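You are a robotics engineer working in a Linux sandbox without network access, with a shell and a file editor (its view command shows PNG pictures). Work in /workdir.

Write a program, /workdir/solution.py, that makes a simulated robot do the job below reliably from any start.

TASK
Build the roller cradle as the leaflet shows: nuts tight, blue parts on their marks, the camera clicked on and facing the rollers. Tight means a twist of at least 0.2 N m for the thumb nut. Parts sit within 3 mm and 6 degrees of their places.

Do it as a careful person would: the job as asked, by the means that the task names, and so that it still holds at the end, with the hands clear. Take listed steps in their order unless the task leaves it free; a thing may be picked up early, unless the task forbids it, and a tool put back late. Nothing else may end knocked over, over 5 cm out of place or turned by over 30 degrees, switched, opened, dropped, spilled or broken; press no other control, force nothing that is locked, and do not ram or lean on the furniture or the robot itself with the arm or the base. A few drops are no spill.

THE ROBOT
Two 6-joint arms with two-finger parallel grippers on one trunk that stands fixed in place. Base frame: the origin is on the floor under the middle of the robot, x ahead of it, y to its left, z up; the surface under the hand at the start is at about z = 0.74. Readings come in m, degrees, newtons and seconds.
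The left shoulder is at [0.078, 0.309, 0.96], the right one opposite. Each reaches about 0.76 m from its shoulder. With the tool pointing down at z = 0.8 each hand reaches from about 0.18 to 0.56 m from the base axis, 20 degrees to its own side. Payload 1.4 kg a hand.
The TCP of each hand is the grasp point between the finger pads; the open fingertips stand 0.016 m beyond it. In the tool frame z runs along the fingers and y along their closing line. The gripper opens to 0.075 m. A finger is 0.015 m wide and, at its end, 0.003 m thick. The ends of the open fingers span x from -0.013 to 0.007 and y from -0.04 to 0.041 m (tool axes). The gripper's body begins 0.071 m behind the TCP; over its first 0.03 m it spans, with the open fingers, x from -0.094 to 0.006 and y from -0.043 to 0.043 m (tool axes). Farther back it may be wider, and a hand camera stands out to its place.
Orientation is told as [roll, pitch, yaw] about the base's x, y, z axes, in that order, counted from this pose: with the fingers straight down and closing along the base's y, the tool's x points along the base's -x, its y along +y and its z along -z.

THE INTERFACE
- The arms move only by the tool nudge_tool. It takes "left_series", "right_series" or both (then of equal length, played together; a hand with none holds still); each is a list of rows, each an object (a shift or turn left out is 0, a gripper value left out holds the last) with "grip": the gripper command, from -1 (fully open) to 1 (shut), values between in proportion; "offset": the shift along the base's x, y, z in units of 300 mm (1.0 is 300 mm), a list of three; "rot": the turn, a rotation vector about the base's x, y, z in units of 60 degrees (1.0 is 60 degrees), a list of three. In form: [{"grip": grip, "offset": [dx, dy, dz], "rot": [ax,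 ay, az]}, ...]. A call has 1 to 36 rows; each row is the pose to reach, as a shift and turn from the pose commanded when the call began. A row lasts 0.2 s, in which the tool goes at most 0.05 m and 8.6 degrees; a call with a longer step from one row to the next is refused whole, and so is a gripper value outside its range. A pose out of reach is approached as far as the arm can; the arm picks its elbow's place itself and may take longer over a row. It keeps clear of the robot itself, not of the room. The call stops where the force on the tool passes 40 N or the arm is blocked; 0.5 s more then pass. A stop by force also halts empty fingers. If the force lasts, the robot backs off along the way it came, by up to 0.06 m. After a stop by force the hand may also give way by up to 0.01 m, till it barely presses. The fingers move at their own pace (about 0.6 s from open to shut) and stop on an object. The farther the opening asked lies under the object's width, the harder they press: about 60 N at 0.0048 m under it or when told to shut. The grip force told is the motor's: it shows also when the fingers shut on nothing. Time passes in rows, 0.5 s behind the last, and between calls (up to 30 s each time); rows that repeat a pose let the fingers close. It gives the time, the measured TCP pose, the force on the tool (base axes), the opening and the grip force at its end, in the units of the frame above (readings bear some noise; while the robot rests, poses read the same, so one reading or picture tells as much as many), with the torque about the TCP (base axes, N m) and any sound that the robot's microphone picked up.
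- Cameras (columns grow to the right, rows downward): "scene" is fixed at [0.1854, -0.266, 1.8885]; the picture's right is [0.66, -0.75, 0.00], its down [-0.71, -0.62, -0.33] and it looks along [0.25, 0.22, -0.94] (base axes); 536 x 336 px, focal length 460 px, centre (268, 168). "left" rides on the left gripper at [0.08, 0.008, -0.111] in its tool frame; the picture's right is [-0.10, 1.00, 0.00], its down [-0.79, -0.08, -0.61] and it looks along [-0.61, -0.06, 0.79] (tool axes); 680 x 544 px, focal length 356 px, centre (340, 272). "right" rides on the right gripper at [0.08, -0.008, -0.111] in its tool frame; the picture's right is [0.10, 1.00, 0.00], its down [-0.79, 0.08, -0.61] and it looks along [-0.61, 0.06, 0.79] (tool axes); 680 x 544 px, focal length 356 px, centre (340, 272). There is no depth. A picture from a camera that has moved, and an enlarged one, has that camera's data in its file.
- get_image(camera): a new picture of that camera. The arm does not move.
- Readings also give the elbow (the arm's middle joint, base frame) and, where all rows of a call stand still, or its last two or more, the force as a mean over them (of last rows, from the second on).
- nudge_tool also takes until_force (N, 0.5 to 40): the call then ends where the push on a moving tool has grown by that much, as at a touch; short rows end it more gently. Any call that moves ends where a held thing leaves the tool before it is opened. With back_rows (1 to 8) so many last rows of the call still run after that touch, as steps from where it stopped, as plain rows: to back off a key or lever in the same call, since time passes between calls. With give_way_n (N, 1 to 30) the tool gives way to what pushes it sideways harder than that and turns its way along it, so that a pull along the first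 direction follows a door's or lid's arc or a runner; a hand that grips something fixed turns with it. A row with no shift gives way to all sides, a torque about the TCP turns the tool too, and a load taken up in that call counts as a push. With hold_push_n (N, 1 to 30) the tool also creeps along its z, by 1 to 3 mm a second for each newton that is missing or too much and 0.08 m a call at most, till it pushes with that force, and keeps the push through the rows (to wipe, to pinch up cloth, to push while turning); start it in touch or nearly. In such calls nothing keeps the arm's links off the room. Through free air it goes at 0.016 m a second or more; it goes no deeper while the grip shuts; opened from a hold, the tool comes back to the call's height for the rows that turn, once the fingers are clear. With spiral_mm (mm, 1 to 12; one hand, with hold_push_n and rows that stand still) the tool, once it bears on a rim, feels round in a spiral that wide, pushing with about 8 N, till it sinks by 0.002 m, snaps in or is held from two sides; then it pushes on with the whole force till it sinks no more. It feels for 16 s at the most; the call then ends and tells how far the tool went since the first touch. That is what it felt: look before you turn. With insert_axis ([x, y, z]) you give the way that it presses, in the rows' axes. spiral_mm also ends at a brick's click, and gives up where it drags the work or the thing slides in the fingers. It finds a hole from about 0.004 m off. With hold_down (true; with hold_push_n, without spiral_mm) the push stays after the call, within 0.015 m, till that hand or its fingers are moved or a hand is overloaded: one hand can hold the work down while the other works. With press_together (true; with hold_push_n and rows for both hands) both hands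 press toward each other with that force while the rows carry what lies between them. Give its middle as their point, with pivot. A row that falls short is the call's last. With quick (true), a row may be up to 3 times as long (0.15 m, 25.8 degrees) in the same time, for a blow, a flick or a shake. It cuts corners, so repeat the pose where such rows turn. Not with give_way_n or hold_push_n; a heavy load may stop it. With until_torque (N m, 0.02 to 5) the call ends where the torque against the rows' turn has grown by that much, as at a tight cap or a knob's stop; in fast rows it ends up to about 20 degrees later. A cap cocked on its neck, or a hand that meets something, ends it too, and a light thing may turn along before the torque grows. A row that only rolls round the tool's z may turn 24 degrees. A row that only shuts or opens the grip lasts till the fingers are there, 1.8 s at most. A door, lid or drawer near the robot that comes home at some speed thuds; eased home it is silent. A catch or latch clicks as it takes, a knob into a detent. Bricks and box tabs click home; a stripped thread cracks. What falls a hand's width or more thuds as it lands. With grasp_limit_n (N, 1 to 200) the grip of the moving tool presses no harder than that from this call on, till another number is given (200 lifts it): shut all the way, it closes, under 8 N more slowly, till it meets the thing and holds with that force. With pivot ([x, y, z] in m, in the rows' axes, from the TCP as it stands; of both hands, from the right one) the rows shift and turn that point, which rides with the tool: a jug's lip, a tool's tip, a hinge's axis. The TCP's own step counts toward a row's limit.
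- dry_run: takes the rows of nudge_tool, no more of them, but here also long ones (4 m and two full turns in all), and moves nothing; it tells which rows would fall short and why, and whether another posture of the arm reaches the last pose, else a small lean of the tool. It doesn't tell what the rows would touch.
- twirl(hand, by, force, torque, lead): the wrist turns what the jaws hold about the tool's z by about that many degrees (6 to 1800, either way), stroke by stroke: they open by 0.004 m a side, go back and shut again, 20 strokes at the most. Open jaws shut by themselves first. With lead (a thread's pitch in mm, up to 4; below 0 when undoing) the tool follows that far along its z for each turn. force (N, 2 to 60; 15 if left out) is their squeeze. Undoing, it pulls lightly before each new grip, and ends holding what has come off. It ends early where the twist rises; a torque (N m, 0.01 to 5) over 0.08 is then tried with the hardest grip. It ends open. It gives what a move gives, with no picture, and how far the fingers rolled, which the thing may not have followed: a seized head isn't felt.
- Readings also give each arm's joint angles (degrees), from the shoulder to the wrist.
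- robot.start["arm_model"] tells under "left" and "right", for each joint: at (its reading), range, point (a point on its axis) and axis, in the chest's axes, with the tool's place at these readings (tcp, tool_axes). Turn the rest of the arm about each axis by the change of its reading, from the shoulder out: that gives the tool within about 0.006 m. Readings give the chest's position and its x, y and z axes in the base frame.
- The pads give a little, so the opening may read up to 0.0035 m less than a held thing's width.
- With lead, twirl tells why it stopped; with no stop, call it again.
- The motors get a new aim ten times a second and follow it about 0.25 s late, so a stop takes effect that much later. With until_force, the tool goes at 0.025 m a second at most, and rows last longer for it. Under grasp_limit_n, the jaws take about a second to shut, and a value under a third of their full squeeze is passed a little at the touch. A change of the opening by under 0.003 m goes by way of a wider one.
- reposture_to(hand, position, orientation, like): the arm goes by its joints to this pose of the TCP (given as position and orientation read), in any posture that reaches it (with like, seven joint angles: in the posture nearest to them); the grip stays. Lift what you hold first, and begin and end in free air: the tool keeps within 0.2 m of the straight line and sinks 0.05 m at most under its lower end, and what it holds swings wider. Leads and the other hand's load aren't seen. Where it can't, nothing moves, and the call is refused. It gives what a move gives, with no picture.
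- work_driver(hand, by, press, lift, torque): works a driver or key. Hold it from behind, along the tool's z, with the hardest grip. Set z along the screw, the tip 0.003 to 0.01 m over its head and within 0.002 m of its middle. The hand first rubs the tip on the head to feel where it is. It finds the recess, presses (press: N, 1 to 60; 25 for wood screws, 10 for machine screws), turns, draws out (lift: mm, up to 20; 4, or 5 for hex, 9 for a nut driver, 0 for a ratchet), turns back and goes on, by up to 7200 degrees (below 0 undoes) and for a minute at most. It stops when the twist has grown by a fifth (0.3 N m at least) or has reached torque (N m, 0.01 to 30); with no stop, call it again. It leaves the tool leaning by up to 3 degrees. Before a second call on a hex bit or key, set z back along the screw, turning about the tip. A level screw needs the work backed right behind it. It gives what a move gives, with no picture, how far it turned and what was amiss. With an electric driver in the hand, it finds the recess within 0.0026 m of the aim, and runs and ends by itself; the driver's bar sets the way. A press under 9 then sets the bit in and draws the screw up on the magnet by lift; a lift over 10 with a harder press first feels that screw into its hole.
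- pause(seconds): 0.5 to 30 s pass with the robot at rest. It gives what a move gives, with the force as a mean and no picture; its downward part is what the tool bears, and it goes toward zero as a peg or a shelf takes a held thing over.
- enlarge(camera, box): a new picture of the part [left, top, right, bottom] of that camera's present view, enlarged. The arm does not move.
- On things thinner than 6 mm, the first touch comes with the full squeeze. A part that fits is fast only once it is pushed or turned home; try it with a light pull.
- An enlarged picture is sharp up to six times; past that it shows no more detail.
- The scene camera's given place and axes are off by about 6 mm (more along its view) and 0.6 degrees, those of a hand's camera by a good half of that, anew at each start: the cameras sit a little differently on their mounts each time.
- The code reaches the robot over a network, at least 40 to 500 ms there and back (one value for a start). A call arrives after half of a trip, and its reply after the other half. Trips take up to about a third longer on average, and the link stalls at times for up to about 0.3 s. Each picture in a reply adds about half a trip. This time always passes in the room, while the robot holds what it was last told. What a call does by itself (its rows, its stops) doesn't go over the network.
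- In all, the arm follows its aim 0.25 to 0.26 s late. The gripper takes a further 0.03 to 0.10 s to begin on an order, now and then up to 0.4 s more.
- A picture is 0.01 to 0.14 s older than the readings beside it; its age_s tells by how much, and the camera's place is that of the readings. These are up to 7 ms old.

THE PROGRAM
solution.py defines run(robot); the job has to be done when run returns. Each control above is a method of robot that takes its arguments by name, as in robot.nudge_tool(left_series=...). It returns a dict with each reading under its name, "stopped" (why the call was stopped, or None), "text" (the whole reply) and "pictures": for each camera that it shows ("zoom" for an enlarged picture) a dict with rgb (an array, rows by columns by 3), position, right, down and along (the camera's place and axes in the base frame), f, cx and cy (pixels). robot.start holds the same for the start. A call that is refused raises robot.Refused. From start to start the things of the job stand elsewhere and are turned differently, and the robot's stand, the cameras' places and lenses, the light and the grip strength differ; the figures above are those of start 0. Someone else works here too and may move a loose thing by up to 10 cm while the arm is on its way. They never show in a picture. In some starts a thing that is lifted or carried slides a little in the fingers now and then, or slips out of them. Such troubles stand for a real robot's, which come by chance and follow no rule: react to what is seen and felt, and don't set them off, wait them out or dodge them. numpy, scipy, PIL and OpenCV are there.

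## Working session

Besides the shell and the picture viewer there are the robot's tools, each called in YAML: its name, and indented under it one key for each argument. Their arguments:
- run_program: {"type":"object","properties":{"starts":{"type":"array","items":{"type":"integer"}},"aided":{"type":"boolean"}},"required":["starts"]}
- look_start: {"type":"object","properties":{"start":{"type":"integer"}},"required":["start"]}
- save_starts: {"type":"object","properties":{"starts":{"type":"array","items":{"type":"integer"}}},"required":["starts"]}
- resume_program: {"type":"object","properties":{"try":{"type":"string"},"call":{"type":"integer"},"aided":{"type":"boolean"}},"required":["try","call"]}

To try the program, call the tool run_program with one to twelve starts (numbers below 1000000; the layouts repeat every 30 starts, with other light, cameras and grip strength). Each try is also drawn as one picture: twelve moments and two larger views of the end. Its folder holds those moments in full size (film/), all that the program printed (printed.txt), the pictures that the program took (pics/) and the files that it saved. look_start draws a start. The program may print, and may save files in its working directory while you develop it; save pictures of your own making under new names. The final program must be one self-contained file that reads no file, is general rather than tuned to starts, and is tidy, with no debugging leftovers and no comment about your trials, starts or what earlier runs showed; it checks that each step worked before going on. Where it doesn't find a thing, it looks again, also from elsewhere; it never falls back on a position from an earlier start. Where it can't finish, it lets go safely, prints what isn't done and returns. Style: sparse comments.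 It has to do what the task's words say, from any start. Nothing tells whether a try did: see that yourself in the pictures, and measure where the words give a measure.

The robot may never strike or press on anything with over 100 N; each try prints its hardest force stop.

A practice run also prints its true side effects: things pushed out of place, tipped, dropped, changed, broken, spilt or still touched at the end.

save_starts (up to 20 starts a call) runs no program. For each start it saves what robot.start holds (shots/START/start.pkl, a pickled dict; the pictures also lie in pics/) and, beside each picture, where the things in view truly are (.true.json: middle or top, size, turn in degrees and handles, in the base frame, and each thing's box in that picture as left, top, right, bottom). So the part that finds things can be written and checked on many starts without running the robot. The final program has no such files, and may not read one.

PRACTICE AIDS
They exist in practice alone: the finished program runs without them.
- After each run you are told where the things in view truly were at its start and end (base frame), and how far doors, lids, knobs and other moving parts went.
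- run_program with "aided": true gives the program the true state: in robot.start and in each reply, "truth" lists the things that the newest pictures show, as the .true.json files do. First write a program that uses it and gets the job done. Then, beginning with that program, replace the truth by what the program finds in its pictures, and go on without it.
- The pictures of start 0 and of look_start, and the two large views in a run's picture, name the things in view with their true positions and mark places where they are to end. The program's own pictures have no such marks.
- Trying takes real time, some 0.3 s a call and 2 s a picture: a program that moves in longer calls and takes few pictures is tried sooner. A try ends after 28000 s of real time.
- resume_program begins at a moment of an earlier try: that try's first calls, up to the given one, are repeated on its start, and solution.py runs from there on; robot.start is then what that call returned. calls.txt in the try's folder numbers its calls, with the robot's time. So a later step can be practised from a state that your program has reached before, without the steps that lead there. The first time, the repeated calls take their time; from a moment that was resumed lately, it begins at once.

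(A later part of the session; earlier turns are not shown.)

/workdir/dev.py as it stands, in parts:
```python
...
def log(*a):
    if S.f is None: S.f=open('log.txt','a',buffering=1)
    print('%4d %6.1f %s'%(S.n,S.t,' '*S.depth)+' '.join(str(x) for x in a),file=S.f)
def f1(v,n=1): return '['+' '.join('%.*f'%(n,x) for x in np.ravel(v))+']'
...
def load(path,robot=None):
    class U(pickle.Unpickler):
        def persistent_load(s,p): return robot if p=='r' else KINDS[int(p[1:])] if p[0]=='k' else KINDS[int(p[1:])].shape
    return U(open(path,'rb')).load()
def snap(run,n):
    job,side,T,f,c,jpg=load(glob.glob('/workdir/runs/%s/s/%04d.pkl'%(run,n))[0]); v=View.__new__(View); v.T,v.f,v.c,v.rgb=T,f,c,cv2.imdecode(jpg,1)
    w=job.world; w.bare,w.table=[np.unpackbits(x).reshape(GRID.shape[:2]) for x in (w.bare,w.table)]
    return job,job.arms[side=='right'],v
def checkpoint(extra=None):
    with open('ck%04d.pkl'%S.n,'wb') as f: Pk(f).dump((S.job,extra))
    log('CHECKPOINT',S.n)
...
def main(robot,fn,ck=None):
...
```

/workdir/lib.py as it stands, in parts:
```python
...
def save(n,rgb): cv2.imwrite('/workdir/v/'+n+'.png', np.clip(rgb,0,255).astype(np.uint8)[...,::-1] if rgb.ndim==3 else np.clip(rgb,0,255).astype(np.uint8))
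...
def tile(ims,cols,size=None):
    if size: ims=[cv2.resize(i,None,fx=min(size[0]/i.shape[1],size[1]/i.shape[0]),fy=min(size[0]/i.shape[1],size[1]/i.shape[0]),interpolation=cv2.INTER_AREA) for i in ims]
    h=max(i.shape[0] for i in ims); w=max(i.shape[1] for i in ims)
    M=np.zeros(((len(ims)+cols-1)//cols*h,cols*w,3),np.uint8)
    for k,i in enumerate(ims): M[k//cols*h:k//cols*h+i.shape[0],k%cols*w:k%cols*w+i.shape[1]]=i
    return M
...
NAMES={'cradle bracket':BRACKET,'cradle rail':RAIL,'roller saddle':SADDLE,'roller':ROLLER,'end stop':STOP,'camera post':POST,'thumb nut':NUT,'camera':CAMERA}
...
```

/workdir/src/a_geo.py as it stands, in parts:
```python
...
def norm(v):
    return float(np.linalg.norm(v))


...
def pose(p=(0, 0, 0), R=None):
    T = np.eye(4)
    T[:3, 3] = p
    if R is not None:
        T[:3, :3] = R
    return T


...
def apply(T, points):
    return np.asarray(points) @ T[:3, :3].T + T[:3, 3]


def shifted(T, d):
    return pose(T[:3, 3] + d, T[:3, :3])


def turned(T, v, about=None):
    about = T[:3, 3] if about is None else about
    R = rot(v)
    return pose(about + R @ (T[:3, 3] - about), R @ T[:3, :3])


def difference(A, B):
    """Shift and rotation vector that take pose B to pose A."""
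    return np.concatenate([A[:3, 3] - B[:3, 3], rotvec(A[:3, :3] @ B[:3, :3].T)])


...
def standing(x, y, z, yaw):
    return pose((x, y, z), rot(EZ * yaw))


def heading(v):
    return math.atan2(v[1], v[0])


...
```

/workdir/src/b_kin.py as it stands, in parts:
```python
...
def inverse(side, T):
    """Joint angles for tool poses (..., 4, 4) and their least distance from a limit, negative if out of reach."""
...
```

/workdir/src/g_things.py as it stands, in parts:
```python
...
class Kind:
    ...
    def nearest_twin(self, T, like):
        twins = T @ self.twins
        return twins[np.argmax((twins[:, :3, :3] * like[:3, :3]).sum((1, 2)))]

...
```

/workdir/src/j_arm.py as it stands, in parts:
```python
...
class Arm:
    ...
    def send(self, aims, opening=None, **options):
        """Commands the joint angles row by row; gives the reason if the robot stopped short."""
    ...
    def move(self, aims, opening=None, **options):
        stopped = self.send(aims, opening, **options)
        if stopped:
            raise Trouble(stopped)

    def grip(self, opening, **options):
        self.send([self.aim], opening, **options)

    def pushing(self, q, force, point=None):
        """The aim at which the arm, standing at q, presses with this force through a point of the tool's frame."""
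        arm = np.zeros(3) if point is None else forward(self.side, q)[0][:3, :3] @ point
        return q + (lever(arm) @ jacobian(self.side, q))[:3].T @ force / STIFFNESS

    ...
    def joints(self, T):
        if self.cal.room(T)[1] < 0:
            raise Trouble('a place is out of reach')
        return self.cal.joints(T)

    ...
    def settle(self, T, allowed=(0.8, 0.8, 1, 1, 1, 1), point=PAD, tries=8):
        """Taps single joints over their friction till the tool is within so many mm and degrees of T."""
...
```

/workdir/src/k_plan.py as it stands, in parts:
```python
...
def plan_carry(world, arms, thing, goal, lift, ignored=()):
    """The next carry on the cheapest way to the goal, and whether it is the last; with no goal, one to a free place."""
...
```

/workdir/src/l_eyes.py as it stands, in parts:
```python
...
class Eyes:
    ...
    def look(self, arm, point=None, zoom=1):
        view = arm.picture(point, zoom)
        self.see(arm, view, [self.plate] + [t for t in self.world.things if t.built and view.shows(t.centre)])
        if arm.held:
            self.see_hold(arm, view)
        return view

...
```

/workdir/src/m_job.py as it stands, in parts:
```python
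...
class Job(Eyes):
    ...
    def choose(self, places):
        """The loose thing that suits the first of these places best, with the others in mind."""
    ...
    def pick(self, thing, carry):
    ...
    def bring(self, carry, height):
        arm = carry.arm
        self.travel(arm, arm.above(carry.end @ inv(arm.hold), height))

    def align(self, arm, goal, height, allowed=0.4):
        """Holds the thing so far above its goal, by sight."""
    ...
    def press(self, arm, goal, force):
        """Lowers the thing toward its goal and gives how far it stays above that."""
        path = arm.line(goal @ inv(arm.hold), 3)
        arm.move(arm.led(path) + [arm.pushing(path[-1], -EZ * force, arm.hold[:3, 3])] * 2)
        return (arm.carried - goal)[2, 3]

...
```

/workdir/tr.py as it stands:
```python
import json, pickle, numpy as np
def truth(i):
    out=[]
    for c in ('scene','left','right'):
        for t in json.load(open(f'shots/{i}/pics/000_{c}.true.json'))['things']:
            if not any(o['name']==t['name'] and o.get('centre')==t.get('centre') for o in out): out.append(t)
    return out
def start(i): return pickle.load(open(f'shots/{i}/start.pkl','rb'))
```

View /workdir/v/a.png

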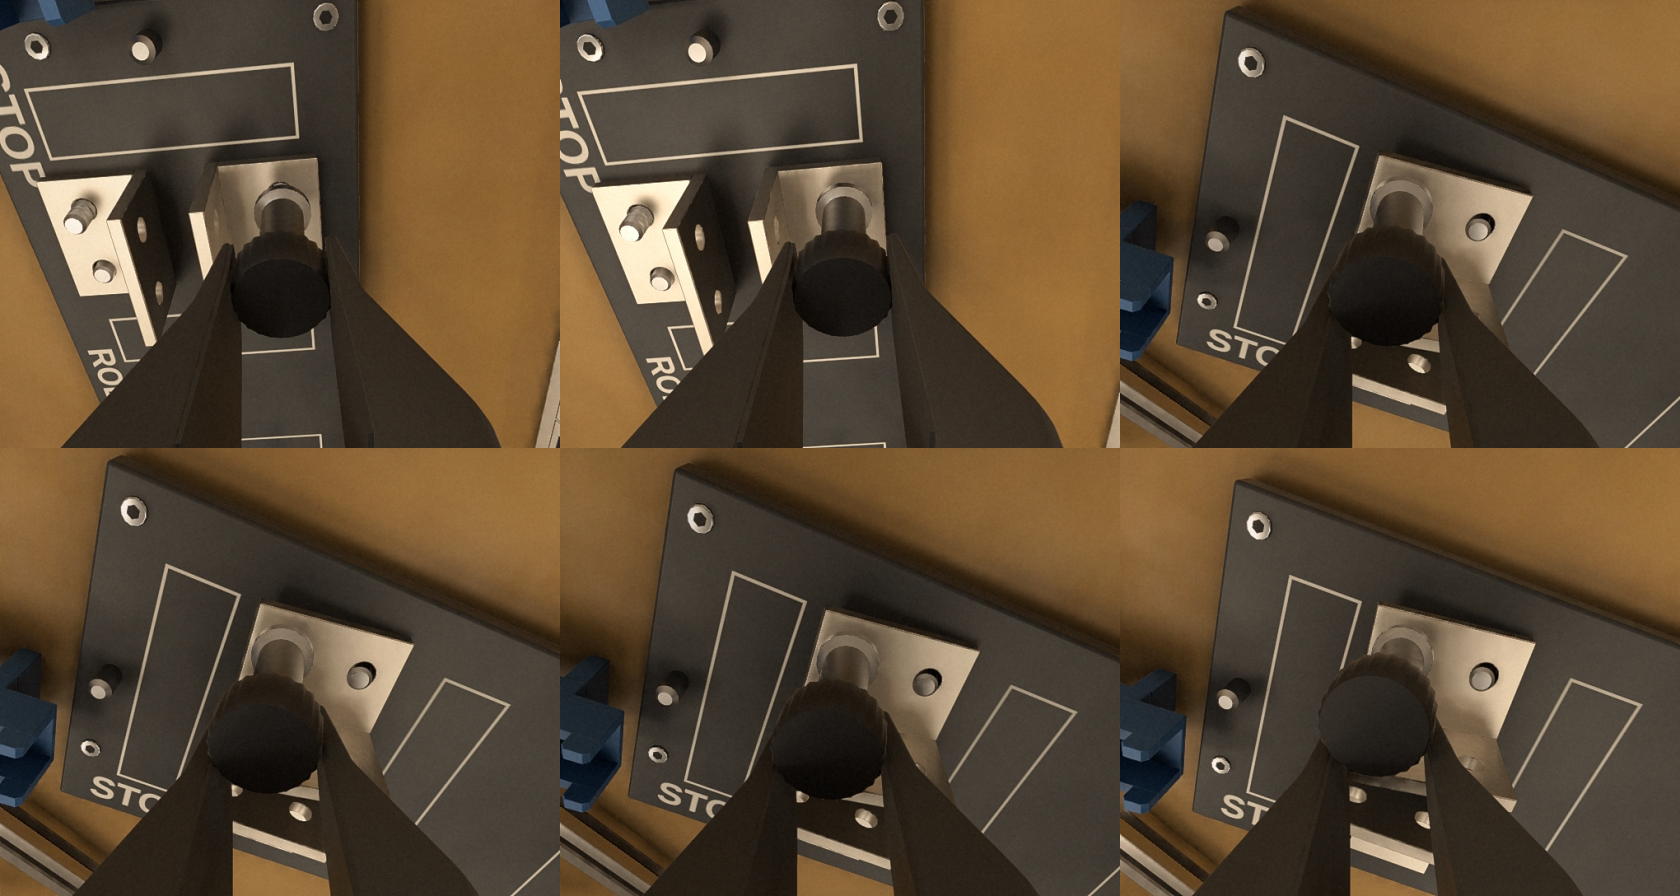

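```bash
cd /workdir && cat runs/011*/calls.txt | sed -n 50,60p; cat > solution.py <<'EOF'
import sys; sys.path.insert(0,'/workdir')
from dev import *
def go(job,x):
    r=job.robot
    ps=job.steps[1]; place=ps[0]
    NUT.pinches=[((0,0,48.5),EY,26.2,0)]
    g=NUT.grasps; k=np.abs(g[0][:,2,2]+1)<1e-3; NUT.grasps=[c[k] for c in g]
    thing=job.choose(ps); carry,last=plan_carry(job.world,job.arms,thing,place.goal(job.plate),.025)
    job.pick(thing,carry); arm=carry.arm
    goal=lambda: NUT.nearest_twin(place.goal(job.plate),carry.end)
    carry.end=turned(carry.end,EZ*(arm.joints(carry.end@carry.grasp)[5]+90*DEG))
    job.bring(carry,.028); job.align(arm,goal,.015)
    arm.settle(shifted(goal(), EZ * (place.entry - 0.003)) @ inv(arm.hold), (0.5, 0.5, 1.2, 1, 1, 1), arm.hold[:3, 3], 3)
    job.press(arm,shifted(goal(),EZ*.0065),2); job.look(arm,apply(goal(),EZ*.02),1.8); log('h',f1(difference(arm.carried,goal())/UNITS))
    checkpoint((carry,place))
    G=goal()
    for k in range(14):
        h=(arm.carried-G)[2,3]
        path=[arm.joints(shifted(turned(G,-EZ*a*DEG),EZ*(h-a/360*.00125))@inv(arm.hold)) for a in range(15,181,15)]
        aims=[arm.pushing(q,-EZ*3,PAD) for q in arm.led(path)]
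        st=arm.send(aims+[aims[-1]],0,quick=True,grasp_limit_n=20)
        log('turned',f1(difference(arm.carried,turned(G,-EZ*math.pi))/UNITS), f1(arm.q/DEG))
        arm.move([arm.q]); arm.grip(.040,grasp_limit_n=200)
        h=(arm.carried-G)[2,3]
        arm.held=None; thing.T=shifted(G,EZ*h); thing.built=True; thing.level=False; thing.doubt=1.5
        path=[arm.joints(shifted(turned(G,-EZ*a*DEG),EZ*(h+.001))@carry.grasp) for a in range(165,-1,-15)]
        aims=arm.led(path); arm.send(aims+[aims[-1],path[-1]],quick=True)
        job.see(arm,job.look(arm,apply(G,EZ*.02),1.8),[thing]); log('h',f1(difference(thing.T,G)/UNITS))
        h=(thing.T-G)[2,3]
        arm.settle(shifted(G,EZ*h)@carry.grasp,(1,1,1,1.5,1.5,3))
        arm.hold=inv(arm.tool)@shifted(G,EZ*h); arm.held=thing
        arm.grip(0,grasp_limit_n=20)
def run(robot): main(robot,go,'010_start5/ck0189.pkl')
EOF
```

```text
50 100.6 s nudge_tool
51 101.7 s nudge_tool
52 102.9 s nudge_tool
53 104.0 s nudge_tool
54 105.2 s nudge_tool
55 106.3 s nudge_tool
56 106.6 s enlarge
57 107.9 s nudge_tool
58 109.1 s nudge_tool
59 110.2 s nudge_tool
60 112.3 s nudge_tool
```

resume_program:
  try: "010_start5"
  call: 189

```text
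start 5: the program ran to its end; ended at 528 s after 146 calls; force stops 0; side effects: vc nut0 is still touched; picture: runs/012_start5/film.png
truly, at the start (base frame, m): cradle bracket middle [0.573, 0.244, 0.76], turned -80.0 degrees; cradle bracket middle [0.522, 0.515, 0.76], turned -29.0 degrees; cradle bracket middle [0.47, -0.218, 0.76], turned -26.0 degrees; cradle bracket middle [0.29, -0.253, 0.76], turned 159.0 degrees; cradle rail middle [0.237, 0.073, 0.75], turned 61.0 degrees; roller saddle middle [0.414, 0.487, 0.767], turned -103.0 degrees; roller middle [0.44, -0.334, 0.77], turned -76.0 degrees; roller middle [0.489, -0.322, 0.77], turned -76.0 degrees; roller saddle middle [0.377, 0.206, 0.767], turned -177.0 degrees; roller middle [0.537, -0.31, 0.77], turned -76.0 degrees; roller middle [0.586, -0.298, 0.77], turned -76.0 degrees; end stop middle [0.226, 0.248, 0.79], turned -173.0 degrees; camera post middle [0.347, -0.418, 0.788], turned 179.0 degrees; thumb nut middle [0.455, 0.276, 0.766], turned 41.0 degrees; thumb nut middle [0.418, 0.356, 0.778], turned -170.0 degrees; thumb nut middle [0.57, 0.404, 0.766], turned -51.0 degrees
truly, at the end (base frame, m): cradle bracket middle [0.369, 0.095, 0.772], turned 89.0 degrees; cradle bracket middle [0.43, 0.094, 0.772], turned -88.0 degrees; cradle bracket middle [0.37, -0.095, 0.772], turned 91.0 degrees; cradle bracket middle [0.43, -0.095, 0.772], turned -90.0 degrees; cradle rail middle [0.237, 0.073, 0.75], turned 61.0 degrees; roller saddle middle [0.414, 0.487, 0.767], turned -103.0 degrees; roller middle [0.44, -0.334, 0.77], turned -76.0 degrees; roller middle [0.489, -0.322, 0.77], turned -76.0 degrees; roller saddle middle [0.377, 0.206, 0.767], turned -177.0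 degrees; roller middle [0.537, -0.31, 0.77], turned -76.0 degrees; roller middle [0.586, -0.298, 0.77], turned -76.0 degrees; end stop middle [0.226, 0.248, 0.79], turned -173.0 degrees; camera post middle [0.347, -0.418, 0.788], turned 179.0 degrees; thumb nut middle [0.436, 0.108, 0.783], turned -9.0 degrees; thumb nut middle [0.418, 0.356, 0.778], turned -170.0 degrees; thumb nut middle [0.57, 0.404, 0.766], turned -51.0 degrees
calls 335 pics 20 t 528 real 260 cpu 5
```

```bash
cd /workdir && sed -n '/CHECKPOINT/,$p' runs/012*/log.txt | head -32 | cut -c1-150;  grep " h \[\|turned\|nudge l 13" runs/012*/log.txt | cut -c1-150
```

```text
 212  322.2 CHECKPOINT 212
 213  326.0 . nudge l 13 [433.4 105.4 818.7] F [2 -2 2] Tz 0.05 gap 25.8 19N 
 213  326.0 turned [-1.2 -0.5 6.3 -0.3 0.8 0.3] [-32.4 39.7 88.0 51.4 -2.7 86.0]
 214  327.0 . nudge l 1 [433.4 105.6 818.9] F [-2 1 -1] Tz -0.02 gap 25.8 20N 
 215  328.1 . nudge l 1 [433.7 105.9 818.8] F [0 1 -1] Tz 0.00 gap 39.6 0N 
 216  331.7 . nudge l 14 [432.3 103.7 816.9] F [-1 -2 -1] Tz 0.00 gap 39.6 0N 
 217  331.7 fit plate sup 0.88 seen 153 d [0.1 0.4 -0.0 -0.1 0.0 0.1] x2 2
 217  331.7 fit nut sup 0.72 seen 63 d [-0.0 0.0 0.0 -0.0 -0.0 0.1] x2 0
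 217  331.7 h [0.1 -0.1 7.3 0.0 -0.0 0.3]
 218  333.3 . nudge l 2 [437.4 105.8 819.2] F [2 -1 -0] Tz 0.02 gap 39.6 0N 
 219  334.5 . nudge l 2 [435.8 106.0 819.2] F [-1 -0 0] Tz 0.00 gap 39.6 0N 
 220  335.7 . nudge l 2 [436.6 106.1 819.0] F [-3 1 1] Tz -0.06 gap 39.6 0N 
 221  336.9 . nudge l 2 [435.9 105.1 819.1] F [-0 0 1] Tz -0.01 gap 39.6 0N 
 222  338.1 . nudge l 2 [436.1 105.5 820.5] F [-0 1 -0] Tz -0.01 gap 39.6 0N 
 223  339.2 . nudge l 2 [435.9 105.8 820.9] F [-1 0 0] Tz -0.03 gap 39.6 0N 
 223  339.2 settle 6 [4.0 1.4 4.0 -0.3 -0.8 0.5] -> [0.1 -0.9 -0.1 0.4 -0.2 -0.0] 
 224  341.2 . nudge l 1 [436.4 104.9 821.1] F [2 -1 1] Tz -0.02 gap 25.8 16N 
 225  344.6 . nudge l 13 [433.6 105.6 818.2] F [1 -1 3] Tz 0.06 gap 25.8 17N 
 225  344.6 turned [-0.6 -0.2 6.1 -0.5 0.3 0.2] [-32.7 39.5 88.5 50.8 -1.9 85.3]
 226  345.6 . nudge l 1 [433.8 106.1 818.4] F [-2 2 1] Tz -0.01 gap 25.8 17N 
 227  346.5 . nudge l 1 [433.7 105.7 818.4] F [-0 1 -0] Tz -0.01 gap 39.9 0N 
 228  350.1 . nudge l 14 [433.6 104.3 816.8] F [-0 -1 -1] Tz -0.02 gap 39.9 0N 
 229  350.1 fit plate sup 0.88 seen 151 d [0.2 -0.1 -0.2 -0.0 0.0 0.0] x2 1
 229  350.1 fit nut sup 0.74 seen 63 d [-0.1 -0.1 0.1 0.0 -0.0 -0.0] x2 0
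 229  350.1 h [0.0 -0.1 7.0 0.1 -0.2 0.1]
 230  351.7 . nudge l 2 [436.5 104.0 821.5] F [-0 0 0] Tz -0.03 gap 39.9 0N 
 231  352.8 . nudge l 2 [436.4 104.9 820.3] F [-0 -0 1] Tz -0.01 gap 39.9 0N 
 231  352.8 settle 2 [2.8 0.3 3.6 -0.4 -0.7 0.2] -> [-0.3 -0.2 -0.0 0.0 0.0 -0.0] 
 232  354.8 . nudge l 1 [436.7 105.4 820.2] F [1 -0 0] Tz 0.02 gap 25.8 17N 
 233  358.1 . nudge l 13 [433.3 105.5 817.5] F [5 -2 3] Tz 0.02 gap 25.8 17N 
 233  358.1 turned [-0.5 -1.2 5.6 -0.5 0.2 -0.0] [-32.6 39.4 88.9 50.4 -2.3 85.7]
 234  359.1 . nudge l 1 [433.6 105.8 817.8] F [2 -1 -0] Tz -0.01 gap 25.8 17N 
 212  322.2 h [-1.4 0.1 11.7 -0.1 0.0 0.1]
 213  326.0 . nudge l 13 [433.4 105.4 818.7] F [2 -2 2] Tz 0.05 gap 25.8 19N 
 213  326.0 turned [-1.2 -0.5 6.3 -0.3 0.8 0.3] [-32.4 39.7 88.0 51.4 -2.7 86.0]
 217  331.7 h [0.1 -0.1 7.3 0.0 -0.0 0.3]
 225  344.6 . nudge l 13 [433.6 105.6 818.2] F [1 -1 3] Tz 0.06 gap 25.8 17N 
 225  344.6 turned [-0.6 -0.2 6.1 -0.5 0.3 0.2] [-32.7 39.5 88.5 50.8 -1.9 85.3]
 229  350.1 h [0.0 -0.1 7.0 0.1 -0.2 0.1]
 233  358.1 . nudge l 13 [433.3 105.5 817.5] F [5 -2 3] Tz 0.02 gap 25.8 17N 
 233  358.1 turned [-0.5 -1.2 5.6 -0.5 0.2 -0.0] [-32.6 39.4 88.9 50.4 -2.3 85.7]
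 237  363.8 h [0.1 -0.2 6.3 0.2 -0.2 -0.4]
 240  370.7 . nudge l 13 [433.6 105.5 817.1] F [4 -2 3] Tz 0.04 gap 25.8 16N 
 240  370.7 turned [-0.3 -2.2 4.6 -0.6 0.1 -0.0] [-32.6 39.5 88.9 50.3 -2.2 85.7]
 244  376.4 h [-0.0 -0.2 5.9 0.3 -0.2 -1.7]
 253  390.2 . nudge l 13 [433.2 105.1 817.9] F [5 -4 3] Tz 0.08 gap 25.8 17N 
 253  390.2 turned [0.3 -1.4 5.3 -0.4 -0.0 0.2] [-32.7 39.3 89.0 50.2 -2.2 85.3]
 257  395.9 h [-0.0 -0.2 5.2 0.3 -0.2 -1.0]
 260  402.8 . nudge l 13 [433.7 106.1 815.4] F [4 -3 4] Tz 0.04 gap 25.8 17N 
 260  402.8 turned [-0.9 -0.3 4.1 -0.6 0.3 0.2] [-32.5 39.4 89.4 49.7 -2.4 85.8]
 264  408.4 h [-0.0 -0.1 4.5 0.2 -0.2 -0.3]
 267  415.6 . nudge l 13 [433.9 106.2 815.0] F [4 -2 2] Tz 0.10 gap 25.8 17N 
 267  415.6 turned [0.0 0.2 3.5 -0.5 0.2 0.3] [-32.4 39.8 88.7 50.3 -2.3 85.4]
 271  421.3 h [-0.0 -0.2 3.9 0.2 -0.2 -0.2]
 274  428.2 . nudge l 13 [433.4 105.5 815.4] F [3 -0 4] Tz 0.06 gap 25.8 17N 
 274  428.2 turned [0.2 -2.4 2.5 -0.6 -0.1 0.4] [-32.6 39.8 88.6 50.5 -2.2 85.5]
 278  433.8 h [-0.0 -0.2 3.3 0.3 -0.2 -0.4]
 283  443.1 . nudge l 13 [433.3 105.1 814.2] F [4 -3 2] Tz 0.12 gap 25.8 17N 
 283  443.1 turned [0.4 -0.9 2.9 -0.4 -0.2 0.1] [-32.8 39.8 89.1 49.7 -2.0 85.1]
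 287  448.7 h [0.1 -0.1 2.3 0.1 -0.0 -0.5]
 291  456.8 . nudge l 13 [432.9 104.4 813.0] F [2 -2 3] Tz 0.08 gap 25.5 17N 
 291  456.8 turned [-0.9 -1.7 0.8 -0.6 0.1 0.2] [-32.7 39.6 89.5 49.2 -2.5 85.3]
 295  462.4 h [0.0 -0.1 1.7 0.1 0.0 -0.0]
 300  471.7 . nudge l 13 [433.5 105.8 812.3] F [3 -2 3] Tz 0.06 gap 25.8 17N 
 300  471.7 turned [-0.1 -2.3 0.5 -0.7 -0.1 -0.0] [-32.5 39.9 89.2 49.6 -2.4 85.7]
 304  477.6 h [0.0 -0.1 1.2 0.2 -0.0 0.2]
 307  484.5 . nudge l 13 [433.1 105.1 812.3] F [2 -1 4] Tz 0.05 gap 25.5 17N 
 307  484.5 turned [-0.3 -1.7 0.1 -0.6 -0.0 0.4] [-32.7 39.8 89.4 49.3 -2.3 85.3]
 311  490.1 h [0.0 -0.2 0.7 0.1 -0.3 -0.7]
 320  503.9 . nudge l 13 [433.2 104.9 810.7] F [2 0 3] Tz 0.22 gap 25.8 16N 
 320  503.9 turned [-1.7 -1.6 -1.8 -0.9 0.5 2.0] [-32.4 40.0 89.4 48.9 -3.0 84.1]
 324  509.5 h [-0.1 -0.2 0.2 0.0 -0.1 -0.4]
 328  517.8 . nudge l 13 [437.4 113.0 809.5] F [7 -2 2] Tz 0.26 gap 25.5 17N 
 328  517.8 turned [5.6 8.9 -1.5 1.0 -1.0 1.8] [-32.0 40.7 88.9 49.4 -0.8 84.4]
 332  523.5 h [0.0 -0.1 0.1 -0.0 -0.1 -1.6]
```

```bash
cd /workdir && python3 - <<'EOF'
from dev import *
import dev
dev.log=lambda *a:None; lib.best_fit=dev._bf
ims=[]
for f in sorted(glob.glob('runs/012*/s/*.pkl'))[3:]:
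    n=int(f[-8:-4]); j,a,v=snap('012*',n)
    bs=[p.thing for p in j.steps[0]][::2]
    j.see(a,v,[j.plate]+bs)
    print(n,[f1(difference(inv(j.plate.T)@p.thing.T,p.local)/UNITS,2) for p in j.steps[0][::2]])
    ims.append(v.rgb)
save('a',tile([ims[i] for i in (3,-3,-1)],3,(600,480)))
EOF
```

```text
203 ['[-0.13 -0.29 0.17 -0.22 0.07 0.10]', '[-0.13 -0.06 0.03 0.53 0.67 -0.34]']
207 ['[-0.09 -0.33 0.31 -0.18 0.32 0.09]', '[-0.25 -0.23 -0.31 0.56 0.76 -0.36]']
212 ['[-0.22 -0.28 0.22 -0.12 0.56 0.09]', '[-0.10 -0.00 -0.07 0.63 0.92 0.01]']
217 ['[-0.15 -0.30 0.44 -0.12 0.47 0.12]', '[0.06 -0.02 0.31 0.68 1.03 -0.39]']
229 ['[-0.13 -0.32 0.34 -0.10 0.52 0.12]', '[-0.02 -0.05 0.11 0.69 1.10 -0.09]']
237 ['[-0.12 -0.30 0.39 -0.10 0.48 0.10]', '[0.28 0.15 0.77 0.91 1.24 -0.11]']
244 ['[-0.14 -0.30 0.36 -0.08 0.46 0.12]', '[0.33 0.03 0.89 0.86 1.20 -0.49]']
257 ['[-0.09 -0.33 0.43 -0.10 0.38 0.08]', '[0.41 0.22 1.13 0.99 1.34 -0.02]']
264 ['[-0.12 -0.30 0.38 -0.07 0.33 0.09]', '[0.22 0.07 0.64 0.85 1.35 -0.10]']
271 ['[-0.11 -0.29 0.30 -0.02 0.42 0.10]', '[0.30 0.13 0.80 0.92 1.40 0.00]']
278 ['[-0.16 -0.28 0.27 -0.04 0.37 0.16]', '[0.38 0.12 0.95 0.94 1.35 -0.44]']
287 ['[-0.13 -0.28 0.26 -0.07 0.45 0.13]', '[0.07 -0.13 0.30 0.59 1.26 -0.16]']
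295 ['[-0.19 -0.25 0.25 -0.04 0.43 0.14]', '[0.14 0.00 0.44 0.77 1.18 -0.46]']
304 ['[-0.15 -0.26 0.30 -0.06 0.43 0.11]', '[0.27 0.04 0.69 0.84 1.22 -0.49]']
311 ['[0.69 -0.05 0.24 0.01 0.43 2.28]', '[0.00 -0.05 0.17 0.69 1.21 -0.07]']
324 ['[0.75 -0.09 0.22 -0.09 0.41 2.21]', '[-0.57 -0.63 -1.05 0.15 0.89 -0.23]']
332 ['[0.76 -0.10 0.26 -0.13 0.44 2.17]', '[-0.95 -0.69 -1.73 0.02 0.64 -0.23]']
```

View /workdir/v/a.png

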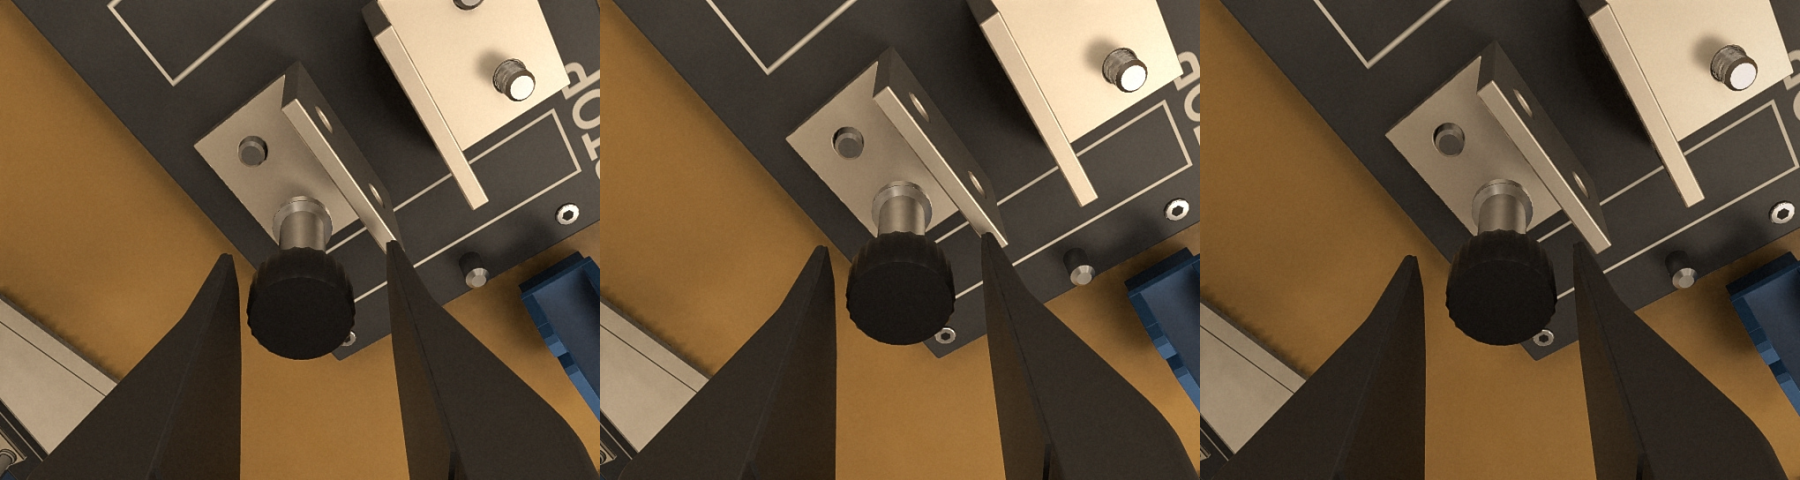

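```bash
cd /workdir
sed -n '/^ 307/,/^ 313/p' runs/012*/log.txt | grep nudge | cut -c1-100; python3 - <<'EOF'
from lib import *
from tr import truth
for i in range(30):
    o=[]
    for t in truth(i):
        k=NAMES[t['name']]; T=standing(0,0,0,t['yaw']*DEG+(k is CAMERA)*math.pi); T=shifted(T,np.array(t['centre'])-apply(T,k.shape.centre))
        p=apply(T,np.array(k.pinches[0][0])*MM); b=min(ARM_BASE.values(),key=lambda b:norm(p-b)); d=(p-b)[:2]
        if norm(d)>.615:
            y=T[:3,:3]@k.pinches[0][1]; sk=(heading(y)-heading(d))/DEG%180-90
            o.append('%s %.3f%s'%(k.name.split()[-1],norm(d),'' if k is NUT else ' skew %d'%sk))
    if o: print(i,'; '.join(o))
print([ (t['name'],t['centre']) for t in truth(7)][:2],[ (t['name'],t['centre']) for t in truth(37)][:2])
EOF
```

```text
 307  484.5 . nudge l 13 [433.1 105.1 812.3] F [2 -1 4] Tz 0.05 gap 25.5 17N 
 308  485.4 . nudge l 1 [433.7 106.0 812.6] F [1 -2 2] Tz 0.06 gap 25.5 17N 
 309  486.6 . nudge l 1 [432.6 106.3 811.2] F [2 -2 -1] Tz 0.04 gap 39.6 0N 
 310  490.1 . nudge l 14 [434.1 103.4 810.0] F [1 -0 1] Tz -0.04 gap 39.6 0N 
 312  491.7 . nudge l 2 [435.1 103.4 812.9] F [0 -1 0] Tz 0.00 gap 39.6 0N 
 313  492.8 . nudge l 2 [435.7 102.7 813.2] F [3 -3 0] Tz 0.01 gap 39.6 0N 
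0 bracket 0.638 skew -71; bracket 0.666 skew -6; nut 0.650
1 saddle 0.677 skew -11; nut 0.635
2 bracket 0.631 skew -50; nut 0.616
3 roller 0.628 skew 20
8 bracket 0.622 skew -87; bracket 0.650 skew 32
10 post 0.636 skew 46
11 bracket 0.616 skew 77; saddle 0.625 skew -71
12 bracket 0.647 skew 11; nut 0.684
14 bracket 0.653 skew 44; post 0.679 skew 70
15 rail 0.630 skew -59; saddle 0.625 skew 53
16 bracket 0.690 skew 51
18 bracket 0.617 skew 8; bracket 0.692 skew 50
20 bracket 0.691 skew 64; saddle 0.720 skew -71
21 bracket 0.631 skew -6; bracket 0.692 skew -14; saddle 0.662 skew -37
24 bracket 0.621 skew -49; nut 0.632
25 bracket 0.633 skew -66; roller 0.631 skew -5
26 roller 0.642 skew 6
27 bracket 0.630 skew -3; bracket 0.732 skew -11
28 bracket 0.714 skew 74
29 roller 0.623 skew -4; nut 0.618
[('cradle bracket', [0.594, 0.477, 0.76]), ('cradle bracket', [0.298, 0.145, 0.76])] [('cradle bracket', [0.594, 0.477, 0.76]), ('cradle bracket', [0.298, 0.145, 0.76])]
```

```bash
cd /workdir && python3 - <<'EOF'
from lib import *
rs=np.arange(.4,.8,.001)
for lean in (30,45,50,55,60,65):
    o=[]
    for sk in range(0,91,10):
        R=rot(EZ*sk*DEG)@rot(-EY*lean*DEG)@DOWN
        P=np.array([pose(np.array([.06+r,-.3,.772])-R@np.array([2,0,11])*MM,R) for r in rs]); q,room=inverse('right',P)
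        o.append(rs[(room>0)&(q[:,2]>22*DEG)].max())
    print(lean,np.round(o,3),'lowest hand point rel. pad %.0f'%(((HAND_POINTS-np.array([2,0,11])*MM)@R.T)[:,2].min()*1e3))
import dev
for r in ('010_start5/ck0189','010_start6/ck0081'):
    j=dev.load('runs/'+r+'.pkl')[0]
    for a in j.arms: print(a.cal.x[0]/DEG,a.cal.x[4]/UNITS,a.cal.x[5]/UNITS,'\n   kicks',a.kicks.ravel()/DEG)
EOF
```

```text
30 [0.618 0.616 0.612 0.606 0.596 0.585 0.572 0.556 0.541 0.524] lowest hand point rel. pad 51
45 [0.679 0.677 0.67  0.659 0.644 0.624 0.599 0.571 0.541 0.511] lowest hand point rel. pad 12
50 [0.697 0.695 0.688 0.675 0.658 0.636 0.608 0.575 0.539 0.503] lowest hand point rel. pad -1
55 [0.714 0.711 0.703 0.69  0.672 0.647 0.616 0.578 0.536 0.491] lowest hand point rel. pad -15Traceback (most recent call last):
  File "<stdin>", line 8, in <module>
    return umr_maximum(a, axis, None, out, keepdims, initial, where)
ValueError: zero-size array to reduction operation maximum which has no identity
```

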